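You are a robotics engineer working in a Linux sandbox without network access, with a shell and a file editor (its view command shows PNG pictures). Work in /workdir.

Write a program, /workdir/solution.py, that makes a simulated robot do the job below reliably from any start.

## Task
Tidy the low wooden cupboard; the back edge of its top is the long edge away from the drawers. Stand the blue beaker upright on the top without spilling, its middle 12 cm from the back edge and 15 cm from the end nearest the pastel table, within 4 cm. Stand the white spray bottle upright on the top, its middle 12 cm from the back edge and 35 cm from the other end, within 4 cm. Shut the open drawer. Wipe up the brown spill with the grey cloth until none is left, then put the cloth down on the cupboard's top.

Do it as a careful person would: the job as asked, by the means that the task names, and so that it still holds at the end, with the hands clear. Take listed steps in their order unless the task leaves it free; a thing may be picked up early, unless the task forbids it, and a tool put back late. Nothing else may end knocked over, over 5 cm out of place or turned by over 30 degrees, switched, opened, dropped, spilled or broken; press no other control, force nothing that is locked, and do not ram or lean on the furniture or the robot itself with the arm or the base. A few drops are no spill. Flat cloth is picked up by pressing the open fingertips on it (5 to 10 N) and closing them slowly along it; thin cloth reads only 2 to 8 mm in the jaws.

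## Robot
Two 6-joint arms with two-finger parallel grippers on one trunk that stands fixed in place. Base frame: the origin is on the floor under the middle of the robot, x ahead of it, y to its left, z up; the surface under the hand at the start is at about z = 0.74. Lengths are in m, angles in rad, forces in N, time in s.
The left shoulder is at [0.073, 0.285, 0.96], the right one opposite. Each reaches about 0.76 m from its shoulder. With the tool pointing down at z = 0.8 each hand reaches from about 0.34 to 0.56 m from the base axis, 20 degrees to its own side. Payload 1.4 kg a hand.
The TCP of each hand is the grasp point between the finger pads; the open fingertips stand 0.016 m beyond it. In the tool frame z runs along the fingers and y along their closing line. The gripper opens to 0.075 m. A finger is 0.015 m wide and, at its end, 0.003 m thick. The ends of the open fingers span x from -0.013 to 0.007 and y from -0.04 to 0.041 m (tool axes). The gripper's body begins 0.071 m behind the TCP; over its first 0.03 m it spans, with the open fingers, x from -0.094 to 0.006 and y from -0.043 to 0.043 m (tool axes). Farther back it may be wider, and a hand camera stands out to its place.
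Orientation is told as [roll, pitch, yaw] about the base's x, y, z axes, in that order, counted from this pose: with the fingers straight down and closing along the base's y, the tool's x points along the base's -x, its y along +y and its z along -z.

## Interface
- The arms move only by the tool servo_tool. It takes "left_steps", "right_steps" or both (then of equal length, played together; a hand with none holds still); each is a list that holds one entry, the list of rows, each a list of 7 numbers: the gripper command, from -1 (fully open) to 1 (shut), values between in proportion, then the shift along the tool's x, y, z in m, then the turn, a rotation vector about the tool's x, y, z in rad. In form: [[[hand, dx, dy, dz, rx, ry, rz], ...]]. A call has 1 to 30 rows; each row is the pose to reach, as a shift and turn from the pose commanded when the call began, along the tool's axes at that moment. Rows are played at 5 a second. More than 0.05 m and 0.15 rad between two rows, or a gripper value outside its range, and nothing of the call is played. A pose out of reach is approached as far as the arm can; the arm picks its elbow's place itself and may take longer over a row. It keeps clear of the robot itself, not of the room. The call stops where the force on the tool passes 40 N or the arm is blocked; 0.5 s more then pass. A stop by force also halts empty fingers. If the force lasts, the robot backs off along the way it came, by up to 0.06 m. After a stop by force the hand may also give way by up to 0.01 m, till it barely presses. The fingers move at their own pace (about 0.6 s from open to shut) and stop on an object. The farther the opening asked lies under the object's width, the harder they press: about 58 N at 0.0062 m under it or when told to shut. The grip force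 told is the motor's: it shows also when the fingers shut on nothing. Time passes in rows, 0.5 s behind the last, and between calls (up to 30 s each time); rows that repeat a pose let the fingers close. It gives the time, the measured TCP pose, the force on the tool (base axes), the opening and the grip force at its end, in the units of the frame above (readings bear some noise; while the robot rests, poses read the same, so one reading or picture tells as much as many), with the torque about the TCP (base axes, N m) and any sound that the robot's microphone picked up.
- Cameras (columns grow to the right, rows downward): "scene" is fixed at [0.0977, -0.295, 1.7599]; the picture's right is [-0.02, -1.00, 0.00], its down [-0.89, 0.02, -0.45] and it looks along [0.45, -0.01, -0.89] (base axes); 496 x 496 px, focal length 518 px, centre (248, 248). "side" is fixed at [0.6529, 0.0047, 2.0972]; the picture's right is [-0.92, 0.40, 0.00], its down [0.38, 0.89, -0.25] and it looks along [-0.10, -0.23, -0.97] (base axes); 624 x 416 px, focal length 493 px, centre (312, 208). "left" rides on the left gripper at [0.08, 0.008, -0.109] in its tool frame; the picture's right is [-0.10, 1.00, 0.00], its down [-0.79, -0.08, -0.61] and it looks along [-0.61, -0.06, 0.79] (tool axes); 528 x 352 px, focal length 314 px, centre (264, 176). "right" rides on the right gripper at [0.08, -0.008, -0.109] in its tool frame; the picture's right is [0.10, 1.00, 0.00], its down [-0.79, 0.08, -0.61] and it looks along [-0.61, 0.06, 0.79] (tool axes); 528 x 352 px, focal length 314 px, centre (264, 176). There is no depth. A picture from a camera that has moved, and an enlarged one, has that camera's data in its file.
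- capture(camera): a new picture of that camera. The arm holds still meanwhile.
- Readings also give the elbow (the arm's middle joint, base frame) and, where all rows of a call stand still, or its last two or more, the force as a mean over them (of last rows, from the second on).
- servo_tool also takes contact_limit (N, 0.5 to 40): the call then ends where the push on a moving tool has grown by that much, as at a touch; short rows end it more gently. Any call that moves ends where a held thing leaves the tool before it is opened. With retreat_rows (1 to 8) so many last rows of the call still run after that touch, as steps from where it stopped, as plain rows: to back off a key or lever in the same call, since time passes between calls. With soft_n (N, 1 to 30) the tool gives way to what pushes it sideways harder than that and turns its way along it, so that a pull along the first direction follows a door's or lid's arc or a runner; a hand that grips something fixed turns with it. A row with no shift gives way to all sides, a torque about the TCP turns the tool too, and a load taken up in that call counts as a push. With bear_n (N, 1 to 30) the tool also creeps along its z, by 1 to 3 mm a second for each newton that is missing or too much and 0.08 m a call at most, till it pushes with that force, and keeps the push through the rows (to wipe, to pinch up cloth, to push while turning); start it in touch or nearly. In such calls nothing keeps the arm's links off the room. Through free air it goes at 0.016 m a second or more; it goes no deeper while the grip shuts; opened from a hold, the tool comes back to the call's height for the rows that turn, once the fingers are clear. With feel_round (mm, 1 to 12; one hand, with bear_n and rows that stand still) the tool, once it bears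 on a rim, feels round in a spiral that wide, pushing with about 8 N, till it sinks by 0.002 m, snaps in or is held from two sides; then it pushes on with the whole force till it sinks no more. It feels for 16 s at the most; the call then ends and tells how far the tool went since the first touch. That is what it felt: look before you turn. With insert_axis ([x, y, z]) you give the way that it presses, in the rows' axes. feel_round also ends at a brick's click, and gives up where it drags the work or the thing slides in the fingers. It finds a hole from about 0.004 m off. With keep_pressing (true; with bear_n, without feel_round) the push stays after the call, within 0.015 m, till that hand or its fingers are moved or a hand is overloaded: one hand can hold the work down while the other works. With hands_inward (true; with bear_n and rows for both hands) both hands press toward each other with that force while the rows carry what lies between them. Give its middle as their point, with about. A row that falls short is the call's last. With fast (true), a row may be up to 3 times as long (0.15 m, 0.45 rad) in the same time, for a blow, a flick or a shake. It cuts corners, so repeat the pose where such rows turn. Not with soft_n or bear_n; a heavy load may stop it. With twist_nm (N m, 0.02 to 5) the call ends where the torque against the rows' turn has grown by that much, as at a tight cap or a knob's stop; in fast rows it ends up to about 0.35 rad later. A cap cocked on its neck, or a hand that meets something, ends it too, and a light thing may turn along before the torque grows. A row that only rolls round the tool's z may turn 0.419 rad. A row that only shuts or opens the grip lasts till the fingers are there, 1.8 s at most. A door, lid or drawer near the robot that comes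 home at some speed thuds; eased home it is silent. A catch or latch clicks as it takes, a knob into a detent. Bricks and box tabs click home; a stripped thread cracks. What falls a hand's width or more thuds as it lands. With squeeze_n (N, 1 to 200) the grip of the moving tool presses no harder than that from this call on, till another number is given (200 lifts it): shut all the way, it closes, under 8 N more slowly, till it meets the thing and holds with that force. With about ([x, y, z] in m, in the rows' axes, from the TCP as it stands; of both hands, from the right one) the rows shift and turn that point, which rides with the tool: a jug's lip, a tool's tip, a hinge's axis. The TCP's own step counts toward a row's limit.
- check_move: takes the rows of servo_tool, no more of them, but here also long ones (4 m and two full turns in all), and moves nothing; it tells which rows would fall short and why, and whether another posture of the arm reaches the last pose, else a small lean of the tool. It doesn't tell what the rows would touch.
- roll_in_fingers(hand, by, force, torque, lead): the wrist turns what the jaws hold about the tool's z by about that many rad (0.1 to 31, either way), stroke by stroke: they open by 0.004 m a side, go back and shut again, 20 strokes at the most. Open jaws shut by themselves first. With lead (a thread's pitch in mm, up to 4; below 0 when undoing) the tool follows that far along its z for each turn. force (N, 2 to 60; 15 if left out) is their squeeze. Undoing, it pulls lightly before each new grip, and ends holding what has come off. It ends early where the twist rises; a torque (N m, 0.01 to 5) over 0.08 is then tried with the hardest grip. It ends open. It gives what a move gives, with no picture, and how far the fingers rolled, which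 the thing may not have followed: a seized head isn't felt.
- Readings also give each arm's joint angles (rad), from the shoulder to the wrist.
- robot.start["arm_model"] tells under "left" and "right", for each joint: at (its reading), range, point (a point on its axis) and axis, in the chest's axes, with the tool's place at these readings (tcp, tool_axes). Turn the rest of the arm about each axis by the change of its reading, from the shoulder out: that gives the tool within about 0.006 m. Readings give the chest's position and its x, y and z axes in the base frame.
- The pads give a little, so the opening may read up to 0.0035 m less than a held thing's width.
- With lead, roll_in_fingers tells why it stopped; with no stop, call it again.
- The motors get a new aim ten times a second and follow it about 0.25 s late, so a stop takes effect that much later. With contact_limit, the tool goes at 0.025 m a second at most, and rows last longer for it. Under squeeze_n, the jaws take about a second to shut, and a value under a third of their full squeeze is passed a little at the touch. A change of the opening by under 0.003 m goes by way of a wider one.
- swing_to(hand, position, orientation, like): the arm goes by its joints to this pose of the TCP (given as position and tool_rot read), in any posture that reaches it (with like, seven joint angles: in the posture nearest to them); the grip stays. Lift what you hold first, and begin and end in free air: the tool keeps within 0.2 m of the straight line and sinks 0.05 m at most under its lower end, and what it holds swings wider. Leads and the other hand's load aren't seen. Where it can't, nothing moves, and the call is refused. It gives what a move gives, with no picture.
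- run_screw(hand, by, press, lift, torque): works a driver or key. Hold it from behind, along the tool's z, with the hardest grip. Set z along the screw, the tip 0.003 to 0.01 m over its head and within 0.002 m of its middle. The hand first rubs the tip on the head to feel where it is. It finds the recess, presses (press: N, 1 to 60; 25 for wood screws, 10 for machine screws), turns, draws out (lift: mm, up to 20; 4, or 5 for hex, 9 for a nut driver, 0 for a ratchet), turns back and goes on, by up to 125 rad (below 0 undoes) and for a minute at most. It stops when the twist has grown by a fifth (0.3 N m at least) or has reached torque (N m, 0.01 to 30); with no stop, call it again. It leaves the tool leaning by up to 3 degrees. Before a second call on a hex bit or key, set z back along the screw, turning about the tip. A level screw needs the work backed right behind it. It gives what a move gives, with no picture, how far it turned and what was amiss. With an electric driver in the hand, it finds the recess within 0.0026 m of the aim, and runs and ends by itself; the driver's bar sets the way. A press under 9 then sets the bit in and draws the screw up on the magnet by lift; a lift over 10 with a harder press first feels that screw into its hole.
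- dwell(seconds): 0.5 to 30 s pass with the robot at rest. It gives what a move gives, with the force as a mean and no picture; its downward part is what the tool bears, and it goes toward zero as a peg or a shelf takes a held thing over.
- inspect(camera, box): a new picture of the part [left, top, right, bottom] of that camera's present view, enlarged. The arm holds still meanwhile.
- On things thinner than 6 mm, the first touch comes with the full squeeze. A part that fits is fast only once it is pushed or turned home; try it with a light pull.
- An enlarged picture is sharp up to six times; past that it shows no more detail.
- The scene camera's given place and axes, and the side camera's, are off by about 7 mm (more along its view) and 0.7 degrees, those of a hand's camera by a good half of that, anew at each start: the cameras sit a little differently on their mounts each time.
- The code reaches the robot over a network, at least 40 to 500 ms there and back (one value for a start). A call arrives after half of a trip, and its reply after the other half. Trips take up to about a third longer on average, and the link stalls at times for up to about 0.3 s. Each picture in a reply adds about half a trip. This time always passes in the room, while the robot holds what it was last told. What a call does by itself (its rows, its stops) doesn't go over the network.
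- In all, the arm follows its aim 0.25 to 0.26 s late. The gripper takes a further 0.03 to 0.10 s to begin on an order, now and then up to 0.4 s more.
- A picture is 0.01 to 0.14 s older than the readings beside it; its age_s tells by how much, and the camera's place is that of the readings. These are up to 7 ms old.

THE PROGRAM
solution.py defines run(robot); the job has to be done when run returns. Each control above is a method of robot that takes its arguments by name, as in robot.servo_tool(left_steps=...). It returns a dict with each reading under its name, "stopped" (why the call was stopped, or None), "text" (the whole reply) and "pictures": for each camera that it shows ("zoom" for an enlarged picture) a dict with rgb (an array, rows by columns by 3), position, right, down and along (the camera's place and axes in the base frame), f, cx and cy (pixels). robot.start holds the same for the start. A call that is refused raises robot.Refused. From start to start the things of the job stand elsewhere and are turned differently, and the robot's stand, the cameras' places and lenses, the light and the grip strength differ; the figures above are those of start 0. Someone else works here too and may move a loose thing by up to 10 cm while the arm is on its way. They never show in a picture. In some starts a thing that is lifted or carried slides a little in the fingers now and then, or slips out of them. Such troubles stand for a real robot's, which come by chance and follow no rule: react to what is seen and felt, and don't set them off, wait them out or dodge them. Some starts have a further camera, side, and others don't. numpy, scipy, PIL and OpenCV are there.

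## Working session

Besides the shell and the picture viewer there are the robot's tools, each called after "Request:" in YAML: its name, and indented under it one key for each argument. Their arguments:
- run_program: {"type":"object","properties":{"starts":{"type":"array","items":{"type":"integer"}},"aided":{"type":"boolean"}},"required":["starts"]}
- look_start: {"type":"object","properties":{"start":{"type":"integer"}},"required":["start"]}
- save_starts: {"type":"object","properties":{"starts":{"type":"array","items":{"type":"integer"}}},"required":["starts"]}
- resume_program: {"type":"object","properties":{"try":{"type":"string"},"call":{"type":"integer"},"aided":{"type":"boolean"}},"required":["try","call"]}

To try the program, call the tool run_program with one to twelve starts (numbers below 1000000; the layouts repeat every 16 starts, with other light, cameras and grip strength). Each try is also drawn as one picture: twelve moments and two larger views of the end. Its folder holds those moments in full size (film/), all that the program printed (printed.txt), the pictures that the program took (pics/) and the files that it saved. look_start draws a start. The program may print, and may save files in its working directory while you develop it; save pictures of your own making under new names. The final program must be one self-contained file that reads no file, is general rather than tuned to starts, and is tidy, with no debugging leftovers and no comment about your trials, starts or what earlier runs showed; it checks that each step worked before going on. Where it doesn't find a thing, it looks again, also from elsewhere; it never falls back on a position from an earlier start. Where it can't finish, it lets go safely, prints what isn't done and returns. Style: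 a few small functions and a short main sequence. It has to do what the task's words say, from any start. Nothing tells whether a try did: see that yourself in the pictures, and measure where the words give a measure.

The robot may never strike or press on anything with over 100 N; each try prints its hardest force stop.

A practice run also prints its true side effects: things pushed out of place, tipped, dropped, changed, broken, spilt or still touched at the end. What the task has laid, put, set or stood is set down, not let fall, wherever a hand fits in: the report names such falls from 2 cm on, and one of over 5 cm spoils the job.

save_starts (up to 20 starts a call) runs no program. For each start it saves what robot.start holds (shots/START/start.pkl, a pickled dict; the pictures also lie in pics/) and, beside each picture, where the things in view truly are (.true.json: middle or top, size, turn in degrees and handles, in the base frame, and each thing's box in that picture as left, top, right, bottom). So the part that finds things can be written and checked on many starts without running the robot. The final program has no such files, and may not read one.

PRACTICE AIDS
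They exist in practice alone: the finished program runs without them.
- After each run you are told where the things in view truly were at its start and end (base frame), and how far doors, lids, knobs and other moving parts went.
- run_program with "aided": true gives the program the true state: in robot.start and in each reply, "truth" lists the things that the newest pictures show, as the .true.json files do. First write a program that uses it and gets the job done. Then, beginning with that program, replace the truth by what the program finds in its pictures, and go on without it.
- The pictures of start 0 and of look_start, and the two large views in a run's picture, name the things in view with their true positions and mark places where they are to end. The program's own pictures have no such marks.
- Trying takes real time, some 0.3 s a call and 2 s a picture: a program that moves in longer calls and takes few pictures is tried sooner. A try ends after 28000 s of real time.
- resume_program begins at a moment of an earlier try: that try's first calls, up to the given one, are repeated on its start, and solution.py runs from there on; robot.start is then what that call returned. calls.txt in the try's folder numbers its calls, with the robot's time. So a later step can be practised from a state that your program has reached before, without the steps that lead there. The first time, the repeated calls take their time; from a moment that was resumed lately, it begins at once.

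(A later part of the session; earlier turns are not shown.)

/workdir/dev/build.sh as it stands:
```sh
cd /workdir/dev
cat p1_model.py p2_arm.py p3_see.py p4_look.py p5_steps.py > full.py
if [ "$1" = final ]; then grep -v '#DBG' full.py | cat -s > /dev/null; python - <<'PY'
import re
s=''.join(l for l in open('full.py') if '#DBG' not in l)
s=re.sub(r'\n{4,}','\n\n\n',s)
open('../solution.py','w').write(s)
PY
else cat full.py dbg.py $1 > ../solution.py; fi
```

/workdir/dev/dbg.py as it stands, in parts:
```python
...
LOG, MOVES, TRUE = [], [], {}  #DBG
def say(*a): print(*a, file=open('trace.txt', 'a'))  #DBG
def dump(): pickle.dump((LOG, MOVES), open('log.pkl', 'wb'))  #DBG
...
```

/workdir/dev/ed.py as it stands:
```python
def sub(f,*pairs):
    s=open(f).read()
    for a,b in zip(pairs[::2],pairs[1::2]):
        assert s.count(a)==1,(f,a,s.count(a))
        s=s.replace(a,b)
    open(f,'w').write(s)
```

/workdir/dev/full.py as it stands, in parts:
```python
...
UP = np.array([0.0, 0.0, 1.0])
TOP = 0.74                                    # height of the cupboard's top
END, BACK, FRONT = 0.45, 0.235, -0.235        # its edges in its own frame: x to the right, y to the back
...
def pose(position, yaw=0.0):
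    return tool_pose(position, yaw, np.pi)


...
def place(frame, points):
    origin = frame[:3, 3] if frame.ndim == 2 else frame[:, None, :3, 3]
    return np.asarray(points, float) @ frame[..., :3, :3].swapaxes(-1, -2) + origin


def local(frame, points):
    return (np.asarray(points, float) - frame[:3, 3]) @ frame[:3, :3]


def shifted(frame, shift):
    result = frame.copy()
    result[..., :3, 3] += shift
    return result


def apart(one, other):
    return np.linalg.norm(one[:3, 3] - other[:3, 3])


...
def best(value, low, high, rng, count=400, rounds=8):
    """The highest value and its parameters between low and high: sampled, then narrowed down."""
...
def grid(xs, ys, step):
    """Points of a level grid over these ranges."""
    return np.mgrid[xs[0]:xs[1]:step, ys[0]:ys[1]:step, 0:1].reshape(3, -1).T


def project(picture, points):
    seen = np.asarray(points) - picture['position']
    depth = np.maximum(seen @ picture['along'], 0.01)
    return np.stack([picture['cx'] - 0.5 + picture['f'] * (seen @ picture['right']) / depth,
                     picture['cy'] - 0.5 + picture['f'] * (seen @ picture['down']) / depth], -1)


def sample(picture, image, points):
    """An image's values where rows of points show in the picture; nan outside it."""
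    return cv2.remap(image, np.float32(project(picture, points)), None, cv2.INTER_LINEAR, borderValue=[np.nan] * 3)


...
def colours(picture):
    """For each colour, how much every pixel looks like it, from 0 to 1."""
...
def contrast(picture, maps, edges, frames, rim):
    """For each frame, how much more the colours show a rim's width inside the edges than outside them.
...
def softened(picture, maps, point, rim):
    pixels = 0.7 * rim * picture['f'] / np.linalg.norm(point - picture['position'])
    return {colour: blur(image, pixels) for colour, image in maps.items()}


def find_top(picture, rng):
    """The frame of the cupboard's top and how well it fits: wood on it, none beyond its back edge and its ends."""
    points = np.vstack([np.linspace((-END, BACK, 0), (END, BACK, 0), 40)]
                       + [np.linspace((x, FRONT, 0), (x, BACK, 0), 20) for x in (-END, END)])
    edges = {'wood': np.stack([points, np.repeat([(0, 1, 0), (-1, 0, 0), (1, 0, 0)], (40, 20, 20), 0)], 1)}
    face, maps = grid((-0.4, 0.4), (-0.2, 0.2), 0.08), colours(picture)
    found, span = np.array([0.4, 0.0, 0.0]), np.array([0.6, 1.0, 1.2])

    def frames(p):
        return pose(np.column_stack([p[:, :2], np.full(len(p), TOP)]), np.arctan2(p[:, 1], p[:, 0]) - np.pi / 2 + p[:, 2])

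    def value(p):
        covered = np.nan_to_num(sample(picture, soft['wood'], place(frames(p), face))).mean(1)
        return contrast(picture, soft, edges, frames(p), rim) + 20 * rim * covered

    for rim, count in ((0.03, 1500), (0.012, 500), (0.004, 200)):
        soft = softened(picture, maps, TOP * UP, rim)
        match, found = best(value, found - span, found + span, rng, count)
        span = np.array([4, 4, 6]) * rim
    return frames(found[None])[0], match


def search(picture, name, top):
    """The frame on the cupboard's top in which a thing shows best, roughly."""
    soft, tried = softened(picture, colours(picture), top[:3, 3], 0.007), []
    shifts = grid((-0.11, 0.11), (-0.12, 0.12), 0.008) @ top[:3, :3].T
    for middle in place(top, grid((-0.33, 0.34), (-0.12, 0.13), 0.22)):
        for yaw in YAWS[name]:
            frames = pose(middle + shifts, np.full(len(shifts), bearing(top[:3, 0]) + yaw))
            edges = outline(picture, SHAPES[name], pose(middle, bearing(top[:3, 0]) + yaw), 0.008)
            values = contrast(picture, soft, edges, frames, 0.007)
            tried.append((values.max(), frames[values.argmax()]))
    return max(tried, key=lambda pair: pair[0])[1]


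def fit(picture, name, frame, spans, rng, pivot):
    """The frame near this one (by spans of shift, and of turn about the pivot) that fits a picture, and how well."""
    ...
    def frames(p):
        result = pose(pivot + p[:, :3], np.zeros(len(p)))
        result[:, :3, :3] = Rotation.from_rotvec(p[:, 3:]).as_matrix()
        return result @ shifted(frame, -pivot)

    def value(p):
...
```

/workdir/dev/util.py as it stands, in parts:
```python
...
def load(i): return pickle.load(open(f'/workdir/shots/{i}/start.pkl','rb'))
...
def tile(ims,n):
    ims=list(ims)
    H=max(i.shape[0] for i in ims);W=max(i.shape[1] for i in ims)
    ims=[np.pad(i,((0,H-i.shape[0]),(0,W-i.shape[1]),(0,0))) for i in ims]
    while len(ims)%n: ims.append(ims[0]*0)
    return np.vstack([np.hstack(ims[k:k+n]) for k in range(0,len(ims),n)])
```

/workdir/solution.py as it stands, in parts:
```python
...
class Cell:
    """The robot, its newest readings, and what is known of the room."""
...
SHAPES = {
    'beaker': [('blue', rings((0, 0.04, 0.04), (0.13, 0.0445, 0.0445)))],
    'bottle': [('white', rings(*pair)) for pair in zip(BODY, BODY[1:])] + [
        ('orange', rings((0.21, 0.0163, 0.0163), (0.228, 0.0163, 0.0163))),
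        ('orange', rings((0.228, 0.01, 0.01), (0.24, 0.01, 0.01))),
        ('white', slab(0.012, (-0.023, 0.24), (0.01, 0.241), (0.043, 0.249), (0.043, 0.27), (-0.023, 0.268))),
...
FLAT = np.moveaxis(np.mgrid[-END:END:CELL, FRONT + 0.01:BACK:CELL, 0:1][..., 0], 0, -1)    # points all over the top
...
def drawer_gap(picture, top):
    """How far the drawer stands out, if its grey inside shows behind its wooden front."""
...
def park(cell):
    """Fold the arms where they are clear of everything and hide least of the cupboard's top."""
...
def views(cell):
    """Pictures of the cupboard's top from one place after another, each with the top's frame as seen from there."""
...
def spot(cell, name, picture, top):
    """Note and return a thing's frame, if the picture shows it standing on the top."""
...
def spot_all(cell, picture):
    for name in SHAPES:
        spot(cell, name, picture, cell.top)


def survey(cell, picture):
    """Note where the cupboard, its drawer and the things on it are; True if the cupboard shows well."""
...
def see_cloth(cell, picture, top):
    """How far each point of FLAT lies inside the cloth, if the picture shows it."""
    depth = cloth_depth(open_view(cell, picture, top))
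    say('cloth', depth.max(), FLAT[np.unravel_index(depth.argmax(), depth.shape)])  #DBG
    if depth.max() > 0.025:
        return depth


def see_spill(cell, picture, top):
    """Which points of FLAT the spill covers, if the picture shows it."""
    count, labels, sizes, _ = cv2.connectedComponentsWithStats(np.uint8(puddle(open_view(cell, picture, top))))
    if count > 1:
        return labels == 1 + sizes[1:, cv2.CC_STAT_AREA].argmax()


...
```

View /workdir/dev/v.png

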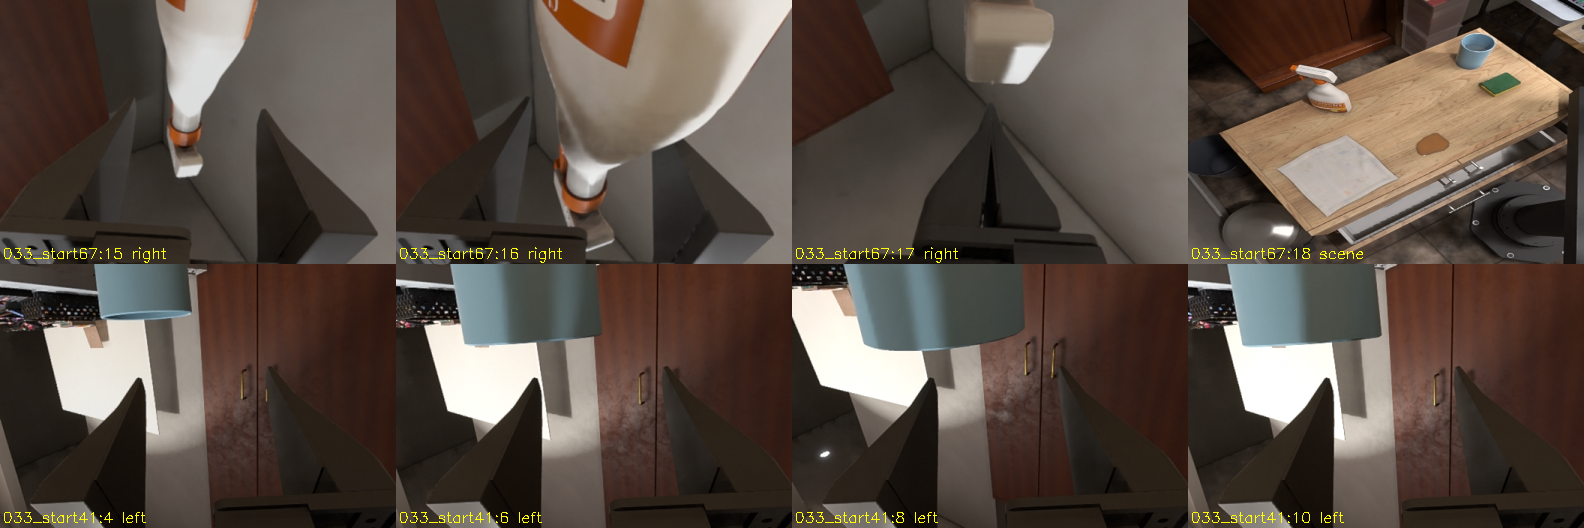

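```bash
cd /workdir/dev; cat dbg.py; cat > x_views.py <<'E'

def run(robot):
    cell = Cell(robot)
    survey(cell, robot.start['pictures']['scene'])
    park(cell)
    try:
        for picture, top in views(cell):
            known = dict(cell.things)
            say('VIEW', len(LOG) - 1, picture['position'])
            spot_all(cell, picture) if top is cell.top else [spot(cell, n, picture, top) for n in SHAPES]
            cell.things = known if top is not cell.top else cell.things
            see_cloth(cell, picture, top)
            s = see_spill(cell, picture, top)
            say('spill', None if s is None else (s.sum(), FLAT[s].mean(0)))
            drawer_gap(picture, top)
            park(cell)
    finally:
        dump()
E
bash build.sh x_views.py; tail -5 ../solution.py
```

```text
import pickle  #DBG
np.set_printoptions(precision=4, suppress=True, linewidth=250)  #DBG
LOG, MOVES, TRUE = [], [], {}  #DBG
def say(*a): print(*a, file=open('trace.txt', 'a'))  #DBG
def dump(): pickle.dump((LOG, MOVES), open('log.pkl', 'wb'))  #DBG
def note(cell, cam, pic, r):  #DBG
    tr = r.get('truth', [])  #DBG
    LOG.append((str(len(LOG)), cam, pic, {a.side: a.tool for a in cell.arms}, tr))  #DBG
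    say('PIC', len(LOG) - 1, cam, [(t['name'][-6:], t['centre'], t.get('tilt'), t.get('now')) for t in tr if t['name'] in ('water beaker', 'cleaning spray', 'top low cupboard drawer', 'sponge', 'dusting rag')])  #DBG
            say('spill', None if s is None else (s.sum(), FLAT[s].mean(0)))
            drawer_gap(picture, top)
            park(cell)
    finally:
        dump()
```

Request:
run_program:
  starts: [0,1,2,4,8,15]

```text
start 0: the program ran to its end; ended at 115 s after 16 calls; force stops 0; side effects: none; picture: runs/034_start0/film.png
truly, at the start (base frame, m): water beaker middle [0.464, -0.585, 0.805], turned 99.0 degrees; low cupboard top top [0.506, -0.364, 0.74], turned -135.0 degrees; cleaning spray middle [0.787, -0.207, 0.875], turned 121.0 degrees; top low cupboard drawer middle [0.371, -0.23, 0.355], slid to 0.1 (shut 0.0, open 0.365); dusting rag middle [0.637, -0.102, 0.743]; sponge middle [0.385, -0.421, 0.756]; left low cupboard door middle [0.496, -0.039, 0.61], turned to 0.0 degrees (shut 0.0, open 108.0); right low cupboard door middle [0.181, -0.355, 0.61], turned to 0.0 degrees (shut 0.0, open 108.0)
truly, at the end (base frame, m): water beaker middle [0.464, -0.585, 0.805], turned 99.0 degrees; low cupboard top top [0.506, -0.364, 0.74], turned -135.0 degrees; cleaning spray middle [0.787, -0.207, 0.875], turned 121.0 degrees; top low cupboard drawer middle [0.371, -0.23, 0.355], slid to 0.1 (shut 0.0, open 0.365); dusting rag middle [0.637, -0.102, 0.743]; lid middle [-0.065, -0.772, 0.877], turned -135.0 degrees; spare rice jar middle [-0.065, -0.772, 0.807], turned -135.0 degrees
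truly, parts that move: top low cupboard drawer slides from 0 (shut) to 365 (open) mm: 100 at the start, 100 to 100 on the way, 100 at the end; left low cupboard door turns from 0 (shut) to 108 (open) degrees: 0 at the start, 0 to 0 on the way, 0 at the end; right low cupboard door turns from 0 (shut) to 108 (open) degrees: 0 at the start, 0 to 0 on the way, 0 at the end

start 1: the program ran to its end; ended at 107 s after 16 calls; force stops 0; side effects: none; picture: runs/034_start1/film.png
truly, at the start (base frame, m): water beaker middle [0.697, 0.473, 0.805], turned 16.0 degrees; low cupboard top top [0.506, 0.435, 0.74], turned -45.0 degrees; cleaning spray middle [0.355, 0.828, 0.875], turned -115.0 degrees; top low cupboard drawer middle [0.371, 0.301, 0.355], slid to 0.1 (shut 0.0, open 0.365); dusting rag middle [0.243, 0.566, 0.743]; sponge middle [0.595, 0.241, 0.756]; left low cupboard door middle [0.181, 0.425, 0.61], turned to 0.0 degrees (shut 0.0, open 108.0); right low cupboard door middle [0.496, 0.11, 0.61], turned to 0.0 degrees (shut 0.0, open 108.0)
truly, at the end (base frame, m): water beaker middle [0.697, 0.473, 0.805], turned 16.0 degrees; low cupboard top top [0.506, 0.435, 0.74], turned -45.0 degrees; cleaning spray middle [0.355, 0.828, 0.875], turned -115.0 degrees; top low cupboard drawer middle [0.371, 0.301, 0.355], slid to 0.1 (shut 0.0, open 0.365); dusting rag middle [0.243, 0.566, 0.743]
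truly, parts that move: top low cupboard drawer slides from 0 (shut) to 365 (open) mm: 100 at the start, 100 to 100 on the way, 100 at the end; left low cupboard door turns from 0 (shut) to 108 (open) degrees: 0 at the start, 0 to 0 on the way, 0 at the end; right low cupboard door turns from 0 (shut) to 108 (open) degrees: 0 at the start, 0 to 0 on the way, 0 at the end; cleaning spray trigger turns from 0 (shut) to 20 (open) degrees: -0 at the start, -0 to -0 on the way, -0 at the end

start 2: the program ran to its end; ended at 114 s after 16 calls; force stops 0; side effects: none; picture: runs/034_start2/film.png
truly, at the start (base frame, m): water beaker middle [0.509, -0.489, 0.805], turned -16.0 degrees; low cupboard top top [0.576, -0.293, 0.74], turned -135.0 degrees; cleaning spray middle [0.794, -0.265, 0.875], turned -9.0 degrees; top low cupboard drawer middle [0.442, -0.159, 0.355], slid to 0.1 (shut 0.0, open 0.365); dusting rag middle [0.708, -0.031, 0.743]; lid middle [0.006, -0.701, 0.877], turned -135.0 degrees; sponge middle [0.342, -0.465, 0.756]; spare rice jar middle [0.006, -0.701, 0.807], turned -135.0 degrees; white dish middle [-0.156, -0.693, 0.747], turned -135.0 degrees
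truly, at the end (base frame, m): water beaker middle [0.509, -0.489, 0.805], turned -16.0 degrees; low cupboard top top [0.576, -0.293, 0.74], turned -135.0 degrees; cleaning spray middle [0.794, -0.265, 0.875], turned -9.0 degrees; top low cupboard drawer middle [0.442, -0.159, 0.355], slid to 0.1 (shut 0.0, open 0.365); dusting rag middle [0.708, -0.031, 0.743]; lid middle [0.006, -0.701, 0.877], turned -135.0 degrees; spare rice jar middle [0.006, -0.701, 0.807], turned -135.0 degrees; lid middle [-0.049, -0.813, 0.852], turned -135.0 degrees; grimy pastel middle [-0.134, -0.672, 0.751], turned -49.0 degrees; grimy pastel middle [-0.156, -0.693, 0.751], turned -44.0 degrees; rice bath jar middle [-0.049, -0.813, 0.794], turned -135.0 degrees; white dish middle [-0.156, -0.693, 0.747], turned -135.0 degrees
truly, parts that move: top low cupboard drawer slides from 0 (shut) to 365 (open) mm: 100 at the start, 100 to 100 on the way, 100 at the end

start 4: the program ran to its end; ended at 94 s after 13 calls; force stops 0; side effects: none; picture: runs/034_start4/film.png
truly, at the start (base frame, m): water beaker middle [0.174, -0.652, 0.805], turned 43.0 degrees; low cupboard top top [0.3, -0.515, 0.74], turned -180.0 degrees; cleaning spray middle [0.544, -0.632, 0.875], turned -139.0 degrees; top low cupboard drawer middle [0.3, -0.325, 0.355], slid to 0.1 (shut 0.0, open 0.365); dusting rag middle [0.578, -0.422, 0.743]; sponge middle [0.017, -0.47, 0.756]
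truly, at the end (base frame, m): water beaker middle [0.174, -0.652, 0.805], turned 43.0 degrees; low cupboard top top [0.3, -0.515, 0.74], turned -180.0 degrees; cleaning spray middle [0.544, -0.632, 0.875], turned -139.0 degrees; top low cupboard drawer middle [0.3, -0.325, 0.355], slid to 0.1 (shut 0.0, open 0.365); dusting rag middle [0.578, -0.422, 0.743]; sponge middle [0.017, -0.47, 0.756]
truly, parts that move: top low cupboard drawer slides from 0 (shut) to 365 (open) mm: 100 at the start, 100 to 100 on the way, 100 at the end; cleaning spray trigger turns from 0 (shut) to 20 (open) degrees: -0 at the start, -0 to -0 on the way, -0 at the end

start 8: the program ran to its end; ended at 100 s after 13 calls; force stops 0; side effects: none; picture: runs/034_start8/film.png
truly, at the start (base frame, m): water beaker middle [0.575, -0.541, 0.805], turned 29.0 degrees; low cupboard top top [0.576, -0.364, 0.74], turned -135.0 degrees; cleaning spray middle [0.824, -0.208, 0.875], turned -145.0 degrees; top low cupboard drawer middle [0.442, -0.23, 0.355], slid to 0.1 (shut 0.0, open 0.365); dusting rag middle [0.708, -0.102, 0.743]; sponge middle [0.437, -0.508, 0.756]; right low cupboard door middle [0.251, -0.355, 0.61], turned to 0.0 degrees (shut 0.0, open 108.0)
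truly, at the end (base frame, m): water beaker middle [0.575, -0.541, 0.805], turned 29.0 degrees; low cupboard top top [0.576, -0.364, 0.74], turned -135.0 degrees; cleaning spray middle [0.824, -0.208, 0.875], turned -145.0 degrees; top low cupboard drawer middle [0.442, -0.23, 0.355], slid to 0.1 (shut 0.0, open 0.365); dusting rag middle [0.708, -0.102, 0.743]
truly, parts that move: top low cupboard drawer slides from 0 (shut) to 365 (open) mm: 100 at the start, 100 to 100 on the way, 100 at the end; right low cupboard door turns from 0 (shut) to 108 (open) degrees: 0 at the start, 0 to 0 on the way, 0 at the end

start 15: the program ran to its end; ended at 96 s after 13 calls; force stops 0; side effects: none; picture: runs/034_start15/film.png
truly, at the start (base frame, m): water beaker middle [0.245, -0.687, 0.805], turned 91.0 degrees; low cupboard top top [0.3, -0.515, 0.74], turned 180.0 degrees; cleaning spray middle [0.571, -0.639, 0.875], turned 17.0 degrees; top low cupboard drawer middle [0.3, -0.325, 0.355], slid to 0.1 (shut 0.0, open 0.365); dusting rag middle [0.578, -0.423, 0.743]; sponge middle [0.1, -0.525, 0.756]
truly, at the end (base frame, m): water beaker middle [0.245, -0.687, 0.805], turned 91.0 degrees; low cupboard top top [0.3, -0.515, 0.74], turned 180.0 degrees; cleaning spray middle [0.571, -0.639, 0.875], turned 17.0 degrees; top low cupboard drawer middle [0.3, -0.325, 0.355], slid to 0.1 (shut 0.0, open 0.365); dusting rag middle [0.578, -0.423, 0.743]; sponge middle [0.1, -0.525, 0.756]
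truly, parts that move: top low cupboard drawer slides from 0 (shut) to 365 (open) mm: 100 at the start, 100 to 100 on the way, 100 at the end; cleaning spray trigger turns from 0 (shut) to 20 (open) degrees: -0 at the start, -0 to -0 on the way, -0 at the end
```

```bash
cd /workdir/dev; export OMP_NUM_THREADS=1; for s in 0 1 2 4 8 15; do echo "== $s"; grep -v "^    \|PIC" ../runs/034_start$s/trace.txt | tail -n +5 | tr '\n' ' ' | sed 's/VIEW/\nVIEW/g; s/  */ /g; s/spot //g' | cut -c1-300; echo; done; python - <<'E'
import pickle,cv2
from util import tile
ims=[]
for s in (0,1,2,4,8,15):
    for l in pickle.load(open(f'/workdir/runs/034_start{s}/log.pkl','rb'))[0]:
        if l[1] in('left','right'):
            im=cv2.resize(l[2]['rgb'][:,:,::-1],(330,220),interpolation=cv2.INTER_AREA); cv2.putText(im,f'{s}:{l[0]} {l[1]}',(2,214),0,0.5,(0,255,255),1); ims.append(im)
cv2.imwrite('v.png',tile(ims,5))
E
```

```text
== 0

VIEW 0 [ 0.0977 -0.295 1.7599] beaker 0.43 [0.1841 0.1388 0. ] bottle 0.34 [-0.3113 0.0948 -0. ] sponge 0.54 [ 0.1229 -0.0323 -0. ] cloth 0.10379535 [-0.2745 -0.087 0. ] spill (np.int64(2190), array([-0.0168, -0.1291, 0. ])) drawer edge 0.46619666 0.10200000000000001 
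VIEW 1 [0.6529 0.0047 2.0972] beaker 0.31 [0.1824 0.1363 0. ] bottle 0.29 [-0.3092 0.0936 0. ] sponge 0.41 [ 0.1283 -0.0333 0. ] cloth 0.108 [-0.2805 -0.0855 0. ] spill (np.int64(1981), array([-0.0152, -0.1285, 0. ])) drawer edge 0.35972998 0.096 
VIEW 2 [0.147 0.2332 1.1418] beaker 0.15 [ 0.2251 0.1151 -0. ] bottle 0.28 [-0.2729 0.1247 0. ] sponge 0.33 [ 0.1633 -0.0306 0. ] cloth 0.0405 [-0.1815 -0.0255 0. ] spill None drawer edge 0.049182285 0.038 
VIEW 3 [0.1058 0.2029 1.1408] beaker 0.31 [ 0.2508 0.1436 -0. ] bottle 0.14 [-0.2767 0.201 -0. ] sponge 0.31 [ 0.1775 -0.0064 -0. ] cloth 0.072 [-0.2655 -0.081 0. ] spill (np.int64(393), array([ 0.2095, -0.0519, 0. ])) drawer edge 0.0074188677 0.096 
VIEW 4 [ 0.1684 -0.2937 1.1418] beaker 0.54 [ 0.1448 0.197 -0. ] bottle 0.08 [-0.4403 0.1374 0. ] sponge 0.71 [0.0882 0.0052 0. ] cloth 0.031158146 [-0.2565 -0.021 0. ] spill (np.int64(2471), array([-0.0459, -0.1087, 0. ])) drawer edge 0.10514665 0.088 
VIEW 5 [ 0.1447 -0.367 1.1422] beaker 0.29 [ 0.181 0.1853 -0. ] bottle 0.21 [-0.317 0.0797 -0. ] sponge 0.71 [ 0.1316 -0.0091 0. ] cloth 0.026067447 [-0.195 0.0045 0. ] spill None drawer edge 0.0 0.03 

== 1

VIEW 0 [0.4914 0.2472 1.8317] beaker 0.48 [ 0.1038 0.1753 -0. ] bottle 0.24 [-0.3805 0.1778 -0. ] sponge 0.52 [ 0.1948 -0.0612 -0. ] cloth 0.11097675 [-0.2775 -0.0765 0. ] spill (np.int64(1985), array([-0.0187, -0.1253, 0. ])) drawer edge 0.41014934 0.094 
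VIEW 1 [ 0.8057 -0.9064 1.4227] beaker 0.39 [-0.0714 0.176 0. ] bottle 0.06 [-0.4023 0.0789 -0. ] sponge 0.3 [-0.0055 -0.0432 0. ] cloth 0.057 [-0.3945 -0.096 0. ] spill (np.int64(7791), array([0.3815, 0.1763, 0. ])) drawer edge 0.54865706 0.092 
VIEW 2 [0.1372 0.3795 1.1413] beaker 0.28 [0.1282 0.233 0. ] bottle 0.14 [-0.3168 -0.0104 -0. ] sponge 0.43 [ 0.2085 -0.0277 0. ] cloth 0.057 [-0.249 0.027 0. ] spill None drawer edge 0.0 0.03 
VIEW 3 [0.1683 0.3056 1.1399] beaker 0.2 [ 0.1417 0.2204 -0. ] bottle 0.05 [ 0.2409 -0.2311 -0. ] sponge 0.36 [ 0.2378 -0.0266 -0. ] cloth 0.0 [-0.45 -0.225 0. ] spill (np.int64(1478), array([ 0.0098, -0.0951, 0. ])) drawer edge 0.04789624 0.076 
VIEW 4 [ 0.1041 -0.1991 1.1433] beaker 0.04 [-0.3217 -0.2165 -0. ] bottle 0.05 [-0.0333 -0.0939 -0. ] sponge 0.32 [ 0.1324 0.1322 -0. ] cloth 0.033 [-0.36 0.0345 0. ] spill (np.int64(376), array([-0.1693, 0.013 , 0. ])) drawer edge 0.0061359517 0.078 
VIEW 5 [ 0.1423 -0.2288 1.1426] beaker 0.05 [ 0.0587 0.214 -0. ] bottle 0.07 [ 0.2859 -0.1123 -0. ] sponge 0.31 [ 0.1337 0.1328 -0. ] cloth 0.04829999 [-0.372 -0.1755 0. ] spill None drawer edge 0.0044565513 0.104 

== 2

VIEW 0 [ 0.045 -0.1812 1.7162] beaker 0.29 [ 0.1873 0.0964 -0. ] bottle 0.26 [-0.1791 0.1425 0. ] sponge 0.45 [ 0.2894 -0.0359 0. ] cloth 0.112500004 [-0.279 -0.0855 0. ] spill (np.int64(2220), array([-0.0137, -0.1369, 0. ])) drawer edge 0.44013476 0.106 
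VIEW 1 [ 0.5369 -0.2442 2.1349] beaker 0.28 [ 0.1815 0.1013 -0. ] bottle 0.24 [-0.1756 0.1412 -0. ] sponge 0.47 [ 0.2876 -0.0343 -0. ] cloth 0.111 [-0.2775 -0.0795 0. ] spill (np.int64(1939), array([-0.0169, -0.1272, 0. ])) drawer edge 0.39923537 0.096 
VIEW 2 [0.1554 0.2422 1.1443] beaker 0.1 [ 0.2145 0.128 -0. ] bottle 0.17 [-0.1682 0.2239 0. ] sponge 0.23 [ 0.3255 -0.0494 -0. ] cloth 0.0315 [-0.195 0.003 0. ] spill None drawer edge 0.03875328 0.038 
VIEW 3 [0.1166 0.2077 1.1409] beaker 0.21 [0.2359 0.1653 0. ] bottle 0.02 [-0.2276 0.1057 0. ] sponge 0.26 [ 0.3424 0.0157 -0. ] cloth 0.07469536 [-0.2565 -0.093 0. ] spill None drawer edge 0.062420957 0.10200000000000001 
VIEW 4 [ 0.1688 -0.2863 1.1421] beaker 0.3 [ 0.1552 0.1106 -0. ] bottle 0.22 [-0.2362 0.1509 0. ] sponge 0.0 [ 0.1521 0.1159 -0. ] cloth 0.041644193 [-0.2565 -0.018 0. ] spill (np.int64(2346), array([-0.0384, -0.1423, 0. ])) drawer edge 0.21757214 0.118 
VIEW 5 [ 0.1588 -0.3481 1.1406] beaker 0.31 [0.1709 0.1052 0. ] bottle 0.12 [ 0.0577 -0.0658 0. ] sponge 0.77 [ 0.281 -0.0344 0. ] cloth 0.063 [-0.2385 -0.051 0. ] spill (np.int64(2152), array([-0.0131, -0.1437, 0. ])) drawer edge 0.0 0.03 

== 4

VIEW 0 [0.5039 0.0049 1.7059] beaker 0.37 [ 0.1264 0.1499 -0. ] bottle 0.32 [-0.2411 0.1278 0. ] sponge 0.23 [ 0.2803 -0.0346 0. ] cloth 0.112500004 [-0.2775 -0.078 0. ] spill (np.int64(2212), array([-0.0148, -0.1283, 0. ])) drawer edge 0.60317785 0.098 
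VIEW 1 [0.7838 1.3341 2.2393] beaker 0.01 [-0.4007 0.0362 -0. ] bottle 0.23 [ 0.3691 0.0244 -0. ] sponge -0.0 [-0.44 -0.24 -0. ] cloth 0.1130907 [0.1575 0.0585 0. ] spill None drawer edge 0.015935792 0.156 
VIEW 2 [0.1204 0.2103 1.1421] beaker 0.01 [ 0.1568 -0.1292 -0. ] bottle 0.09 [-0.2954 0.2053 0. ] sponge -0.0 [-0.44 -0.24 0. ] cloth 0.076697685 [-0.141 -0.003 0. ] spill None drawer edge 0.50905603 0.092 
VIEW 3 [ 0.1545 -0.3533 1.1429] beaker 0.01 [-0.1613 -0.0856 0. ] bottle 0.29 [-0.2336 0.119 -0. ] sponge -0.0 [-0.44 -0.24 -0. ] cloth 0.064500004 [-0.2205 -0.1275 0. ] spill None drawer edge 0.060209475 0.1 
VIEW 4 [ 0.0731 -0.4102 1.1421] beaker 0.51 [ 0.1319 0.1483 -0. ] bottle 0.08 [ 0.3639 0.2237 -0. ] sponge -0.0 [-0.188 0.084 -0. ] cloth 0.0045 [-0.1455 0.231 0. ] spill None drawer edge 0.0 0.03 

== 8

VIEW 0 [ 0.3122 -0.129 1.7834] beaker 0.36 [0.1266 0.1368 0. ] bottle 0.33 [-0.2807 0.076 -0. ] sponge 0.43 [ 0.2011 0.0199 -0. ] cloth 0.108 [-0.2835 -0.084 0. ] spill (np.int64(2135), array([-0.0139, -0.1282, 0. ])) drawer edge 0.49143943 0.10200000000000001 
VIEW 1 [0.4025 0.5181 1.4902] beaker 0.32 [ 0.1347 0.1384 -0. ] bottle 0.35 [-0.2811 0.0742 -0. ] sponge 0.27 [ 0.2229 0.0282 -0. ] cloth 0.097500004 [-0.291 -0.0975 0. ] spill (np.int64(2225), array([-0.0134, -0.1344, 0. ])) drawer edge 0.74769443 0.108 
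VIEW 2 [0.1531 0.24 1.1417] beaker 0.1 [0.0136 0.1741 0. ] bottle 0.13 [-0.2938 -0.0624 -0. ] sponge 0.13 [0.193 0.1224 0. ] cloth 0.0176814 [-0.198 -0.0825 0. ] spill (np.int64(763), array([-0.1933, 0.1945, 0. ])) drawer edge 0.16480199 0.076 
VIEW 3 [ 0.1671 -0.2916 1.1411] beaker 0.52 [ 0.1115 0.1715 -0. ] bottle 0.15 [-0.3589 0.1404 0. ] sponge 0.73 [ 0.1871 0.0461 -0. ] cloth 0.04524884 [-0.243 -0.033 0. ] spill (np.int64(2323), array([-0.0302, -0.1035, 0. ])) drawer edge 0.20334613 0.078 
VIEW 4 [ 0.1522 -0.3551 1.1422] beaker 0.37 [ 0.1259 0.1832 -0. ] bottle 0.18 [-0.3128 0.1172 -0. ] sponge 0.45 [ 0.203 0.0672 -0. ] cloth 0.0615 [-0.228 -0.051 0. ] spill (np.int64(2221), array([-0.0094, -0.0961, 0. ])) drawer edge 0.0 0.03 

== 15

VIEW 0 [0.3619 0.0134 1.8388] beaker 0.3 [0.0599 0.1829 0. ] bottle 0.36 [-0.2718 0.1344 0. ] sponge 0.39 [0.2082 0.0261 0. ] cloth 0.114 [-0.2775 -0.0825 0. ] spill (np.int64(2265), array([-0.0107, -0.1334, 0. ])) drawer edge 0.5418632 0.108 
VIEW 1 [0.8609 0.3354 1.5423] beaker 0.28 [ 0.0683 0.1853 -0. ] bottle 0.33 [-0.2708 0.1324 0. ] sponge 0.18 [0.2182 0.0462 0. ] cloth 0.114 [-0.2745 -0.0795 0. ] spill (np.int64(2161), array([-0.0134, -0.1341, 0. ])) drawer edge 0.70662844 0.108 
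VIEW 2 [0.1213 0.2084 1.1431] beaker 0.01 [ 0.1957 -0.1596 0. ] bottle 0.14 [-0.1551 -0.0038 -0. ] sponge -0.0 [-0.44 -0.24 0. ] cloth 0.0 [-0.45 -0.225 0. ] spill (np.int64(45), array([0.4455, 0.1695, 0. ])) drawer edge 0.3979809 0.124 
VIEW 3 [ 0.1542 -0.3532 1.1422] beaker 0.01 [0.0128 0.2039 0. ] bottle 0.21 [-0.3155 0.1649 0. ] sponge -0.0 [-0.028 0.172 -0. ] cloth 0.0567 [-0.24 0.0045 0. ] spill None drawer edge 0.08677066 0.064 
VIEW 4 [ 0.0759 -0.4077 1.142 ] beaker 0.34 [ 0.0642 0.2254 -0. ] bottle 0.13 [-0.2206 0.1351 0. ] sponge -0.0 [-0.44 -0.24 -0. ] cloth 0.00539535 [-0.153 0.0495 0. ] spill None drawer edge 0.0 0.03 
```

View /workdir/dev/v.png

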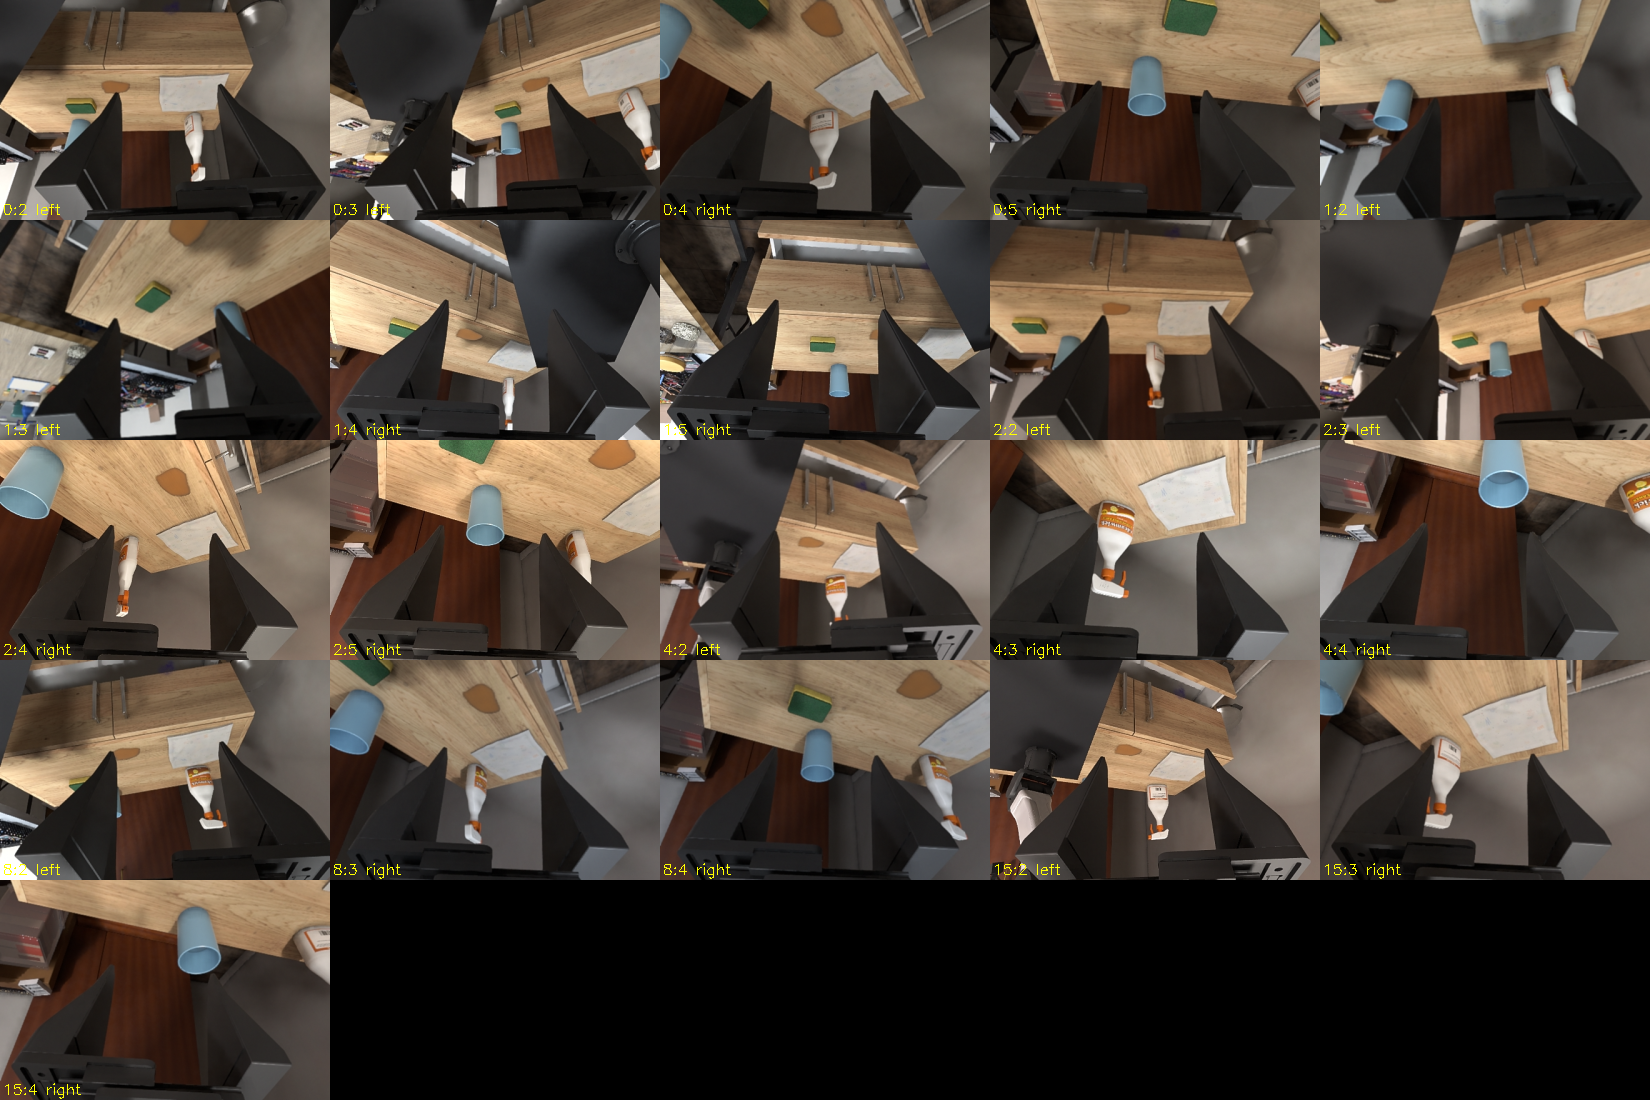

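```bash
cd /workdir/dev; export OMP_NUM_THREADS=1; cp -r /workdir/dev /tmp/dev_033 2>/dev/null; python - <<'E'
from ed import sub
s=open('p3_see.py').read()
a=s.index('def find_top('); b=s.index('def search(')
new='''def match_top(picture, frames, found, span, rng):
    """The parameters of the frame that has wood on the top and none beyond its back edge and its ends, and how well."""
    points = np.vstack([np.linspace((-END, BACK, 0), (END, BACK, 0), 40)]
                       + [np.linspace((x, FRONT, 0), (x, BACK, 0), 20) for x in (-END, END)])
    edges = {'wood': np.stack([points, np.repeat([(0, 1, 0), (-1, 0, 0), (1, 0, 0)], (40, 20, 20), 0)], 1)}
    face, maps = grid((-0.4, 0.4), (-0.2, 0.2), 0.08), colours(picture)

    def value(p):
        covered = np.nan_to_num(sample(picture, soft['wood'], place(frames(p), face))).mean(1)
        return contrast(picture, soft, edges, frames(p), rim) + 20 * rim * covered

    for rim, count in ((0.03, 1500), (0.012, 500), (0.004, 200)):
        soft = softened(picture, maps, TOP * UP, rim)
        match, found = best(value, found - span, found + span, rng, count)
        span = np.minimum(span, np.array([4, 4, 6]) * rim)
    return found[None], match


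def find_top(picture, rng):
    """The frame of the cupboard's top, which has its drawers toward the robot, and how well it fits."""
    def frames(p):
        return pose(np.column_stack([p[:, :2], np.full(len(p), TOP)]), np.arctan2(p[:, 1], p[:, 0]) - np.pi / 2 + p[:, 2])

    found, match = match_top(picture, frames, np.array([0.4, 0, 0]), np.array([0.6, 1.0, 1.2]), rng)
    return frames(found)[0], match


def aligned(picture, top, span, rng):
    """A picture with its camera turned by up to span, so that it shows the top in its known place."""
    turn, match = match_top(picture, partial(turned, top, picture['position']), np.zeros(3), np.full(3, span), rng)
    say('aligned', round(match, 2), np.degrees(turn[0]).round(1))  #DBG
    return {**picture, **{axis: Rotation.from_rotvec(-turn[0]).apply(picture[axis]) for axis in ('right', 'down', 'along')}}


'''
open('p3_see.py','w').write(s[:a]+new+s[b:])
sub('p3_see.py','''        result = pose(pivot + p[:, :3], np.zeros(len(p)))
        result[:, :3, :3] = Rotation.from_rotvec(p[:, 3:]).as_matrix()
        return result @ shifted(frame, -pivot)
''','''        return shifted(turned(frame, pivot, p[:, 3:]), p[:, :3])
''')
sub('p1_model.py','''def apart(''','''def turned(frame, pivot, spins):
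    """A frame turned about a point by each of the rotation vectors."""
    result = pose(pivot, np.zeros(len(spins)))
    result[:, :3, :3] = Rotation.from_rotvec(spins).as_matrix()
    return result @ shifted(frame, -pivot)


def apart(''')
E
grep -n "turned" p*.py; bash build.sh
cat > t_al.py <<'E'
import sys,time,os
exec(open('full.py').read()); exec(open('dbg.py').read())
from util import tile
np.set_printoptions(precision=3,suppress=True)
OUT=[]
say=lambda *a:OUT.append(a)
rng=np.random.default_rng(0); ims=[]
for d in sys.argv[1:]:
    L=pickle.load(open(f'/workdir/runs/{d}/log.pkl','rb'))[0]
    top=find_top(L[0][2],rng)[0]; ref={}
    for l in L:
        pic=l[2]; OUT.clear()
        if l[1]!='scene': pic=aligned(pic,top,0.04 if l[1]=='side' else 0.13,rng)
        row=[]
        for n in ('beaker','bottle'):
            r=search(pic,n,top); f,m=fit(pic,n,r,(0.015,0.015,0,0,0,0.3),rng,r[:3,3]); p=local(top,f[:3,3])[:2]
            ref.setdefault(n,p); row.append(f'{n} {m:.2f} {(1000*(p-ref[n])).round()}')
        print(d,l[0],l[1],OUT[0][1:] if OUT else '',*row)
        if l[1]!='scene':
            im=np.ascontiguousarray(pic['rgb'][:,:,::-1]); c=np.array([(-END,FRONT,0),(-END,BACK,0),(END,BACK,0),(END,FRONT,0),(-END,FRONT,0)])
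            P=place(top,np.vstack([np.linspace(a,b,60) for a,b in zip(c,c[1:])]))
            for q,col in ((l[2],(0,0,255)),(pic,(0,255,0))):
                for x in project(q,P): 
                    if abs(x).max()<2000: cv2.circle(im,tuple(map(int,x)),2,col,-1)
            im=cv2.resize(im,(330,220),interpolation=cv2.INTER_AREA); cv2.putText(im,f'{d[9:]}:{l[0]} {l[1]}',(2,214),0,0.5,(0,255,255),1); ims.append(im)
cv2.imwrite('v.png',tile(ims,5))
E
timeout 570 python t_al.py 034_start{0,1,2,4,8,15}
```

```text
p1_model.py:49:def turned(frame, pivot, spins):
p1_model.py:50:    """A frame turned about a point by each of the rotation vectors."""
p2_arm.py:139:            turned = np.abs(postures[:, None] - ends).max(-1)
p2_arm.py:140:            return room(postures) > np.minimum((tight + 0.06 * np.maximum(turned - 0.15, 0)).min(1), 0.055)
p3_see.py:149:    """A picture with its camera turned by up to span, so that it shows the top in its known place."""
p3_see.py:150:    turn, match = match_top(picture, partial(turned, top, picture['position']), np.zeros(3), np.full(3, span), rng)
p3_see.py:173:        return shifted(turned(frame, pivot, p[:, 3:]), p[:, :3])
034_start0 0 scene  beaker 0.43 [0. 0.] bottle 0.34 [0. 0.]
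034_start0 1 side (np.float64(0.63), array([ 0.5, -0.3, -0.2])) beaker 0.32 [-0. -4.] bottle 0.28 [-2. -1.]
034_start0 2 left (np.float64(0.19), array([ 0.5, -1.2, -3.4])) beaker 0.17 [ 3. -2.] bottle 0.27 [  2. -11.]
034_start0 3 left (np.float64(0.13), array([-0.2, -1.1, -3.8])) beaker 0.30 [ 5. -2.] bottle 0.31 [ 3. -4.]
034_start0 4 right (np.float64(0.17), array([-1.6, -4.1,  3.6])) beaker 0.54 [ 4. -0.] bottle 0.22 [ 2. -6.]
034_start0 5 right (np.float64(0.3), array([-5.3, -0.7,  2.9])) beaker 0.47 [ 1. -0.] bottle 0.23 [-22.  -5.]
034_start1 0 scene  beaker 0.48 [0. 0.] bottle 0.24 [0. 0.]
034_start1 1 side (np.float64(0.25), array([-1.3, -1.2, -2. ])) beaker 0.28 [-114.   10.] bottle 0.06 [   0. -102.]
034_start1 2 left (np.float64(0.3), array([ 3.7, -1.3, -0.7])) beaker 0.43 [0. 1.] bottle 0.13 [  77. -247.]
034_start1 3 left (np.float64(0.23), array([ 1.1, -2.6, -1.1])) beaker 0.18 [5. 0.] bottle 0.06 [ 590. -412.]
034_start1 4 right (np.float64(0.1), array([-1.8,  4.9, -5.5])) beaker 0.06 [-516. -354.] bottle 0.09 [ 355. -405.]
034_start1 5 right (np.float64(0.12), array([-5.4,  4.6, -3.1])) beaker 0.04 [-546. -303.] bottle 0.06 [ 639. -185.]
034_start2 0 scene  beaker 0.29 [0. 0.] bottle 0.26 [0. 0.]
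034_start2 1 side (np.float64(0.71), array([ 0.5,  0.4, -0.3])) beaker 0.30 [0. 2.] bottle 0.21 [10. -4.]
034_start2 2 left (np.float64(0.14), array([ 0., -3., -3.])) beaker 0.13 [-15.  -2.] bottle 0.19 [ -8. -68.]
034_start2 3 left (np.float64(0.13), array([-1.3, -0.5, -2.2])) beaker 0.21 [-3.  7.] bottle 0.03 [ -49. -308.]
034_start2 4 right (np.float64(0.14), array([ 0.3, -1.4,  3.2])) beaker 0.36 [1. 1.] bottle 0.25 [10. -3.]
034_start2 5 right (np.float64(0.23), array([-1.4, -0.3,  2.4])) beaker 0.34 [-3.  1.] bottle 0.12 [ 245. -199.]
034_start4 0 scene  beaker 0.37 [0. 0.] bottle 0.32 [0. 0.]
034_start4 1 side (np.float64(0.34), array([-0.1,  0.2, -0.1])) beaker 0.19 [-1.  1.] bottle 0.23 [1. 1.]
034_start4 2 left (np.float64(0.08), array([10.8, -2.9, 14.3])) beaker 0.02 [ -84. -370.] bottle 0.05 [ 231. -374.]
034_start4 3 right (np.float64(0.18), array([-0.6,  0.8,  0.7])) beaker 0.01 [-297. -231.] bottle 0.31 [ 1. -1.]
034_start4 4 right (np.float64(0.24), array([-0.3,  9.5, -6. ])) beaker 0.33 [-88.   5.] bottle 0.17 [-204.   15.]
034_start8 0 scene  beaker 0.36 [0. 0.] bottle 0.33 [0. 0.]
034_start8 1 side (np.float64(0.34), array([-0.6,  0.2,  0. ])) beaker 0.31 [-3.  3.] bottle 0.35 [ 0. -3.]
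034_start8 2 left (np.float64(0.2), array([-3.3,  4.9,  5.3])) beaker 0.11 [2. 6.] bottle 0.31 [-1. -9.]
034_start8 3 right (np.float64(0.15), array([-0.3, -2.1, -0.7])) beaker 0.62 [-7.  5.] bottle 0.19 [-5. -4.]
034_start8 4 right (np.float64(0.28), array([-2.7, -1.7,  0.1])) beaker 0.49 [4. 5.] bottle 0.21 [8. 5.]
034_start15 0 scene  beaker 0.30 [0. 0.] bottle 0.35 [0. 0.]
034_start15 1 side (np.float64(0.33), array([-0.1,  0.6,  0.5])) beaker 0.27 [-0.  1.] bottle 0.32 [-1. -2.]
034_start15 2 left (np.float64(0.12), array([ 2. ,  1.3, -2.6])) beaker 0.01 [-9.  2.] bottle 0.28 [ 1. -9.]
034_start15 3 right (np.float64(0.17), array([-3.3, -0.4,  0.5])) beaker 0.23 [-5. 11.] bottle 0.18 [ 5. -6.]
034_start15 4 right (np.float64(0.26), array([-4.5, 11.2, -6.4])) beaker 0.28 [-115.   17.] bottle 0.10 [-189.   -5.]
```

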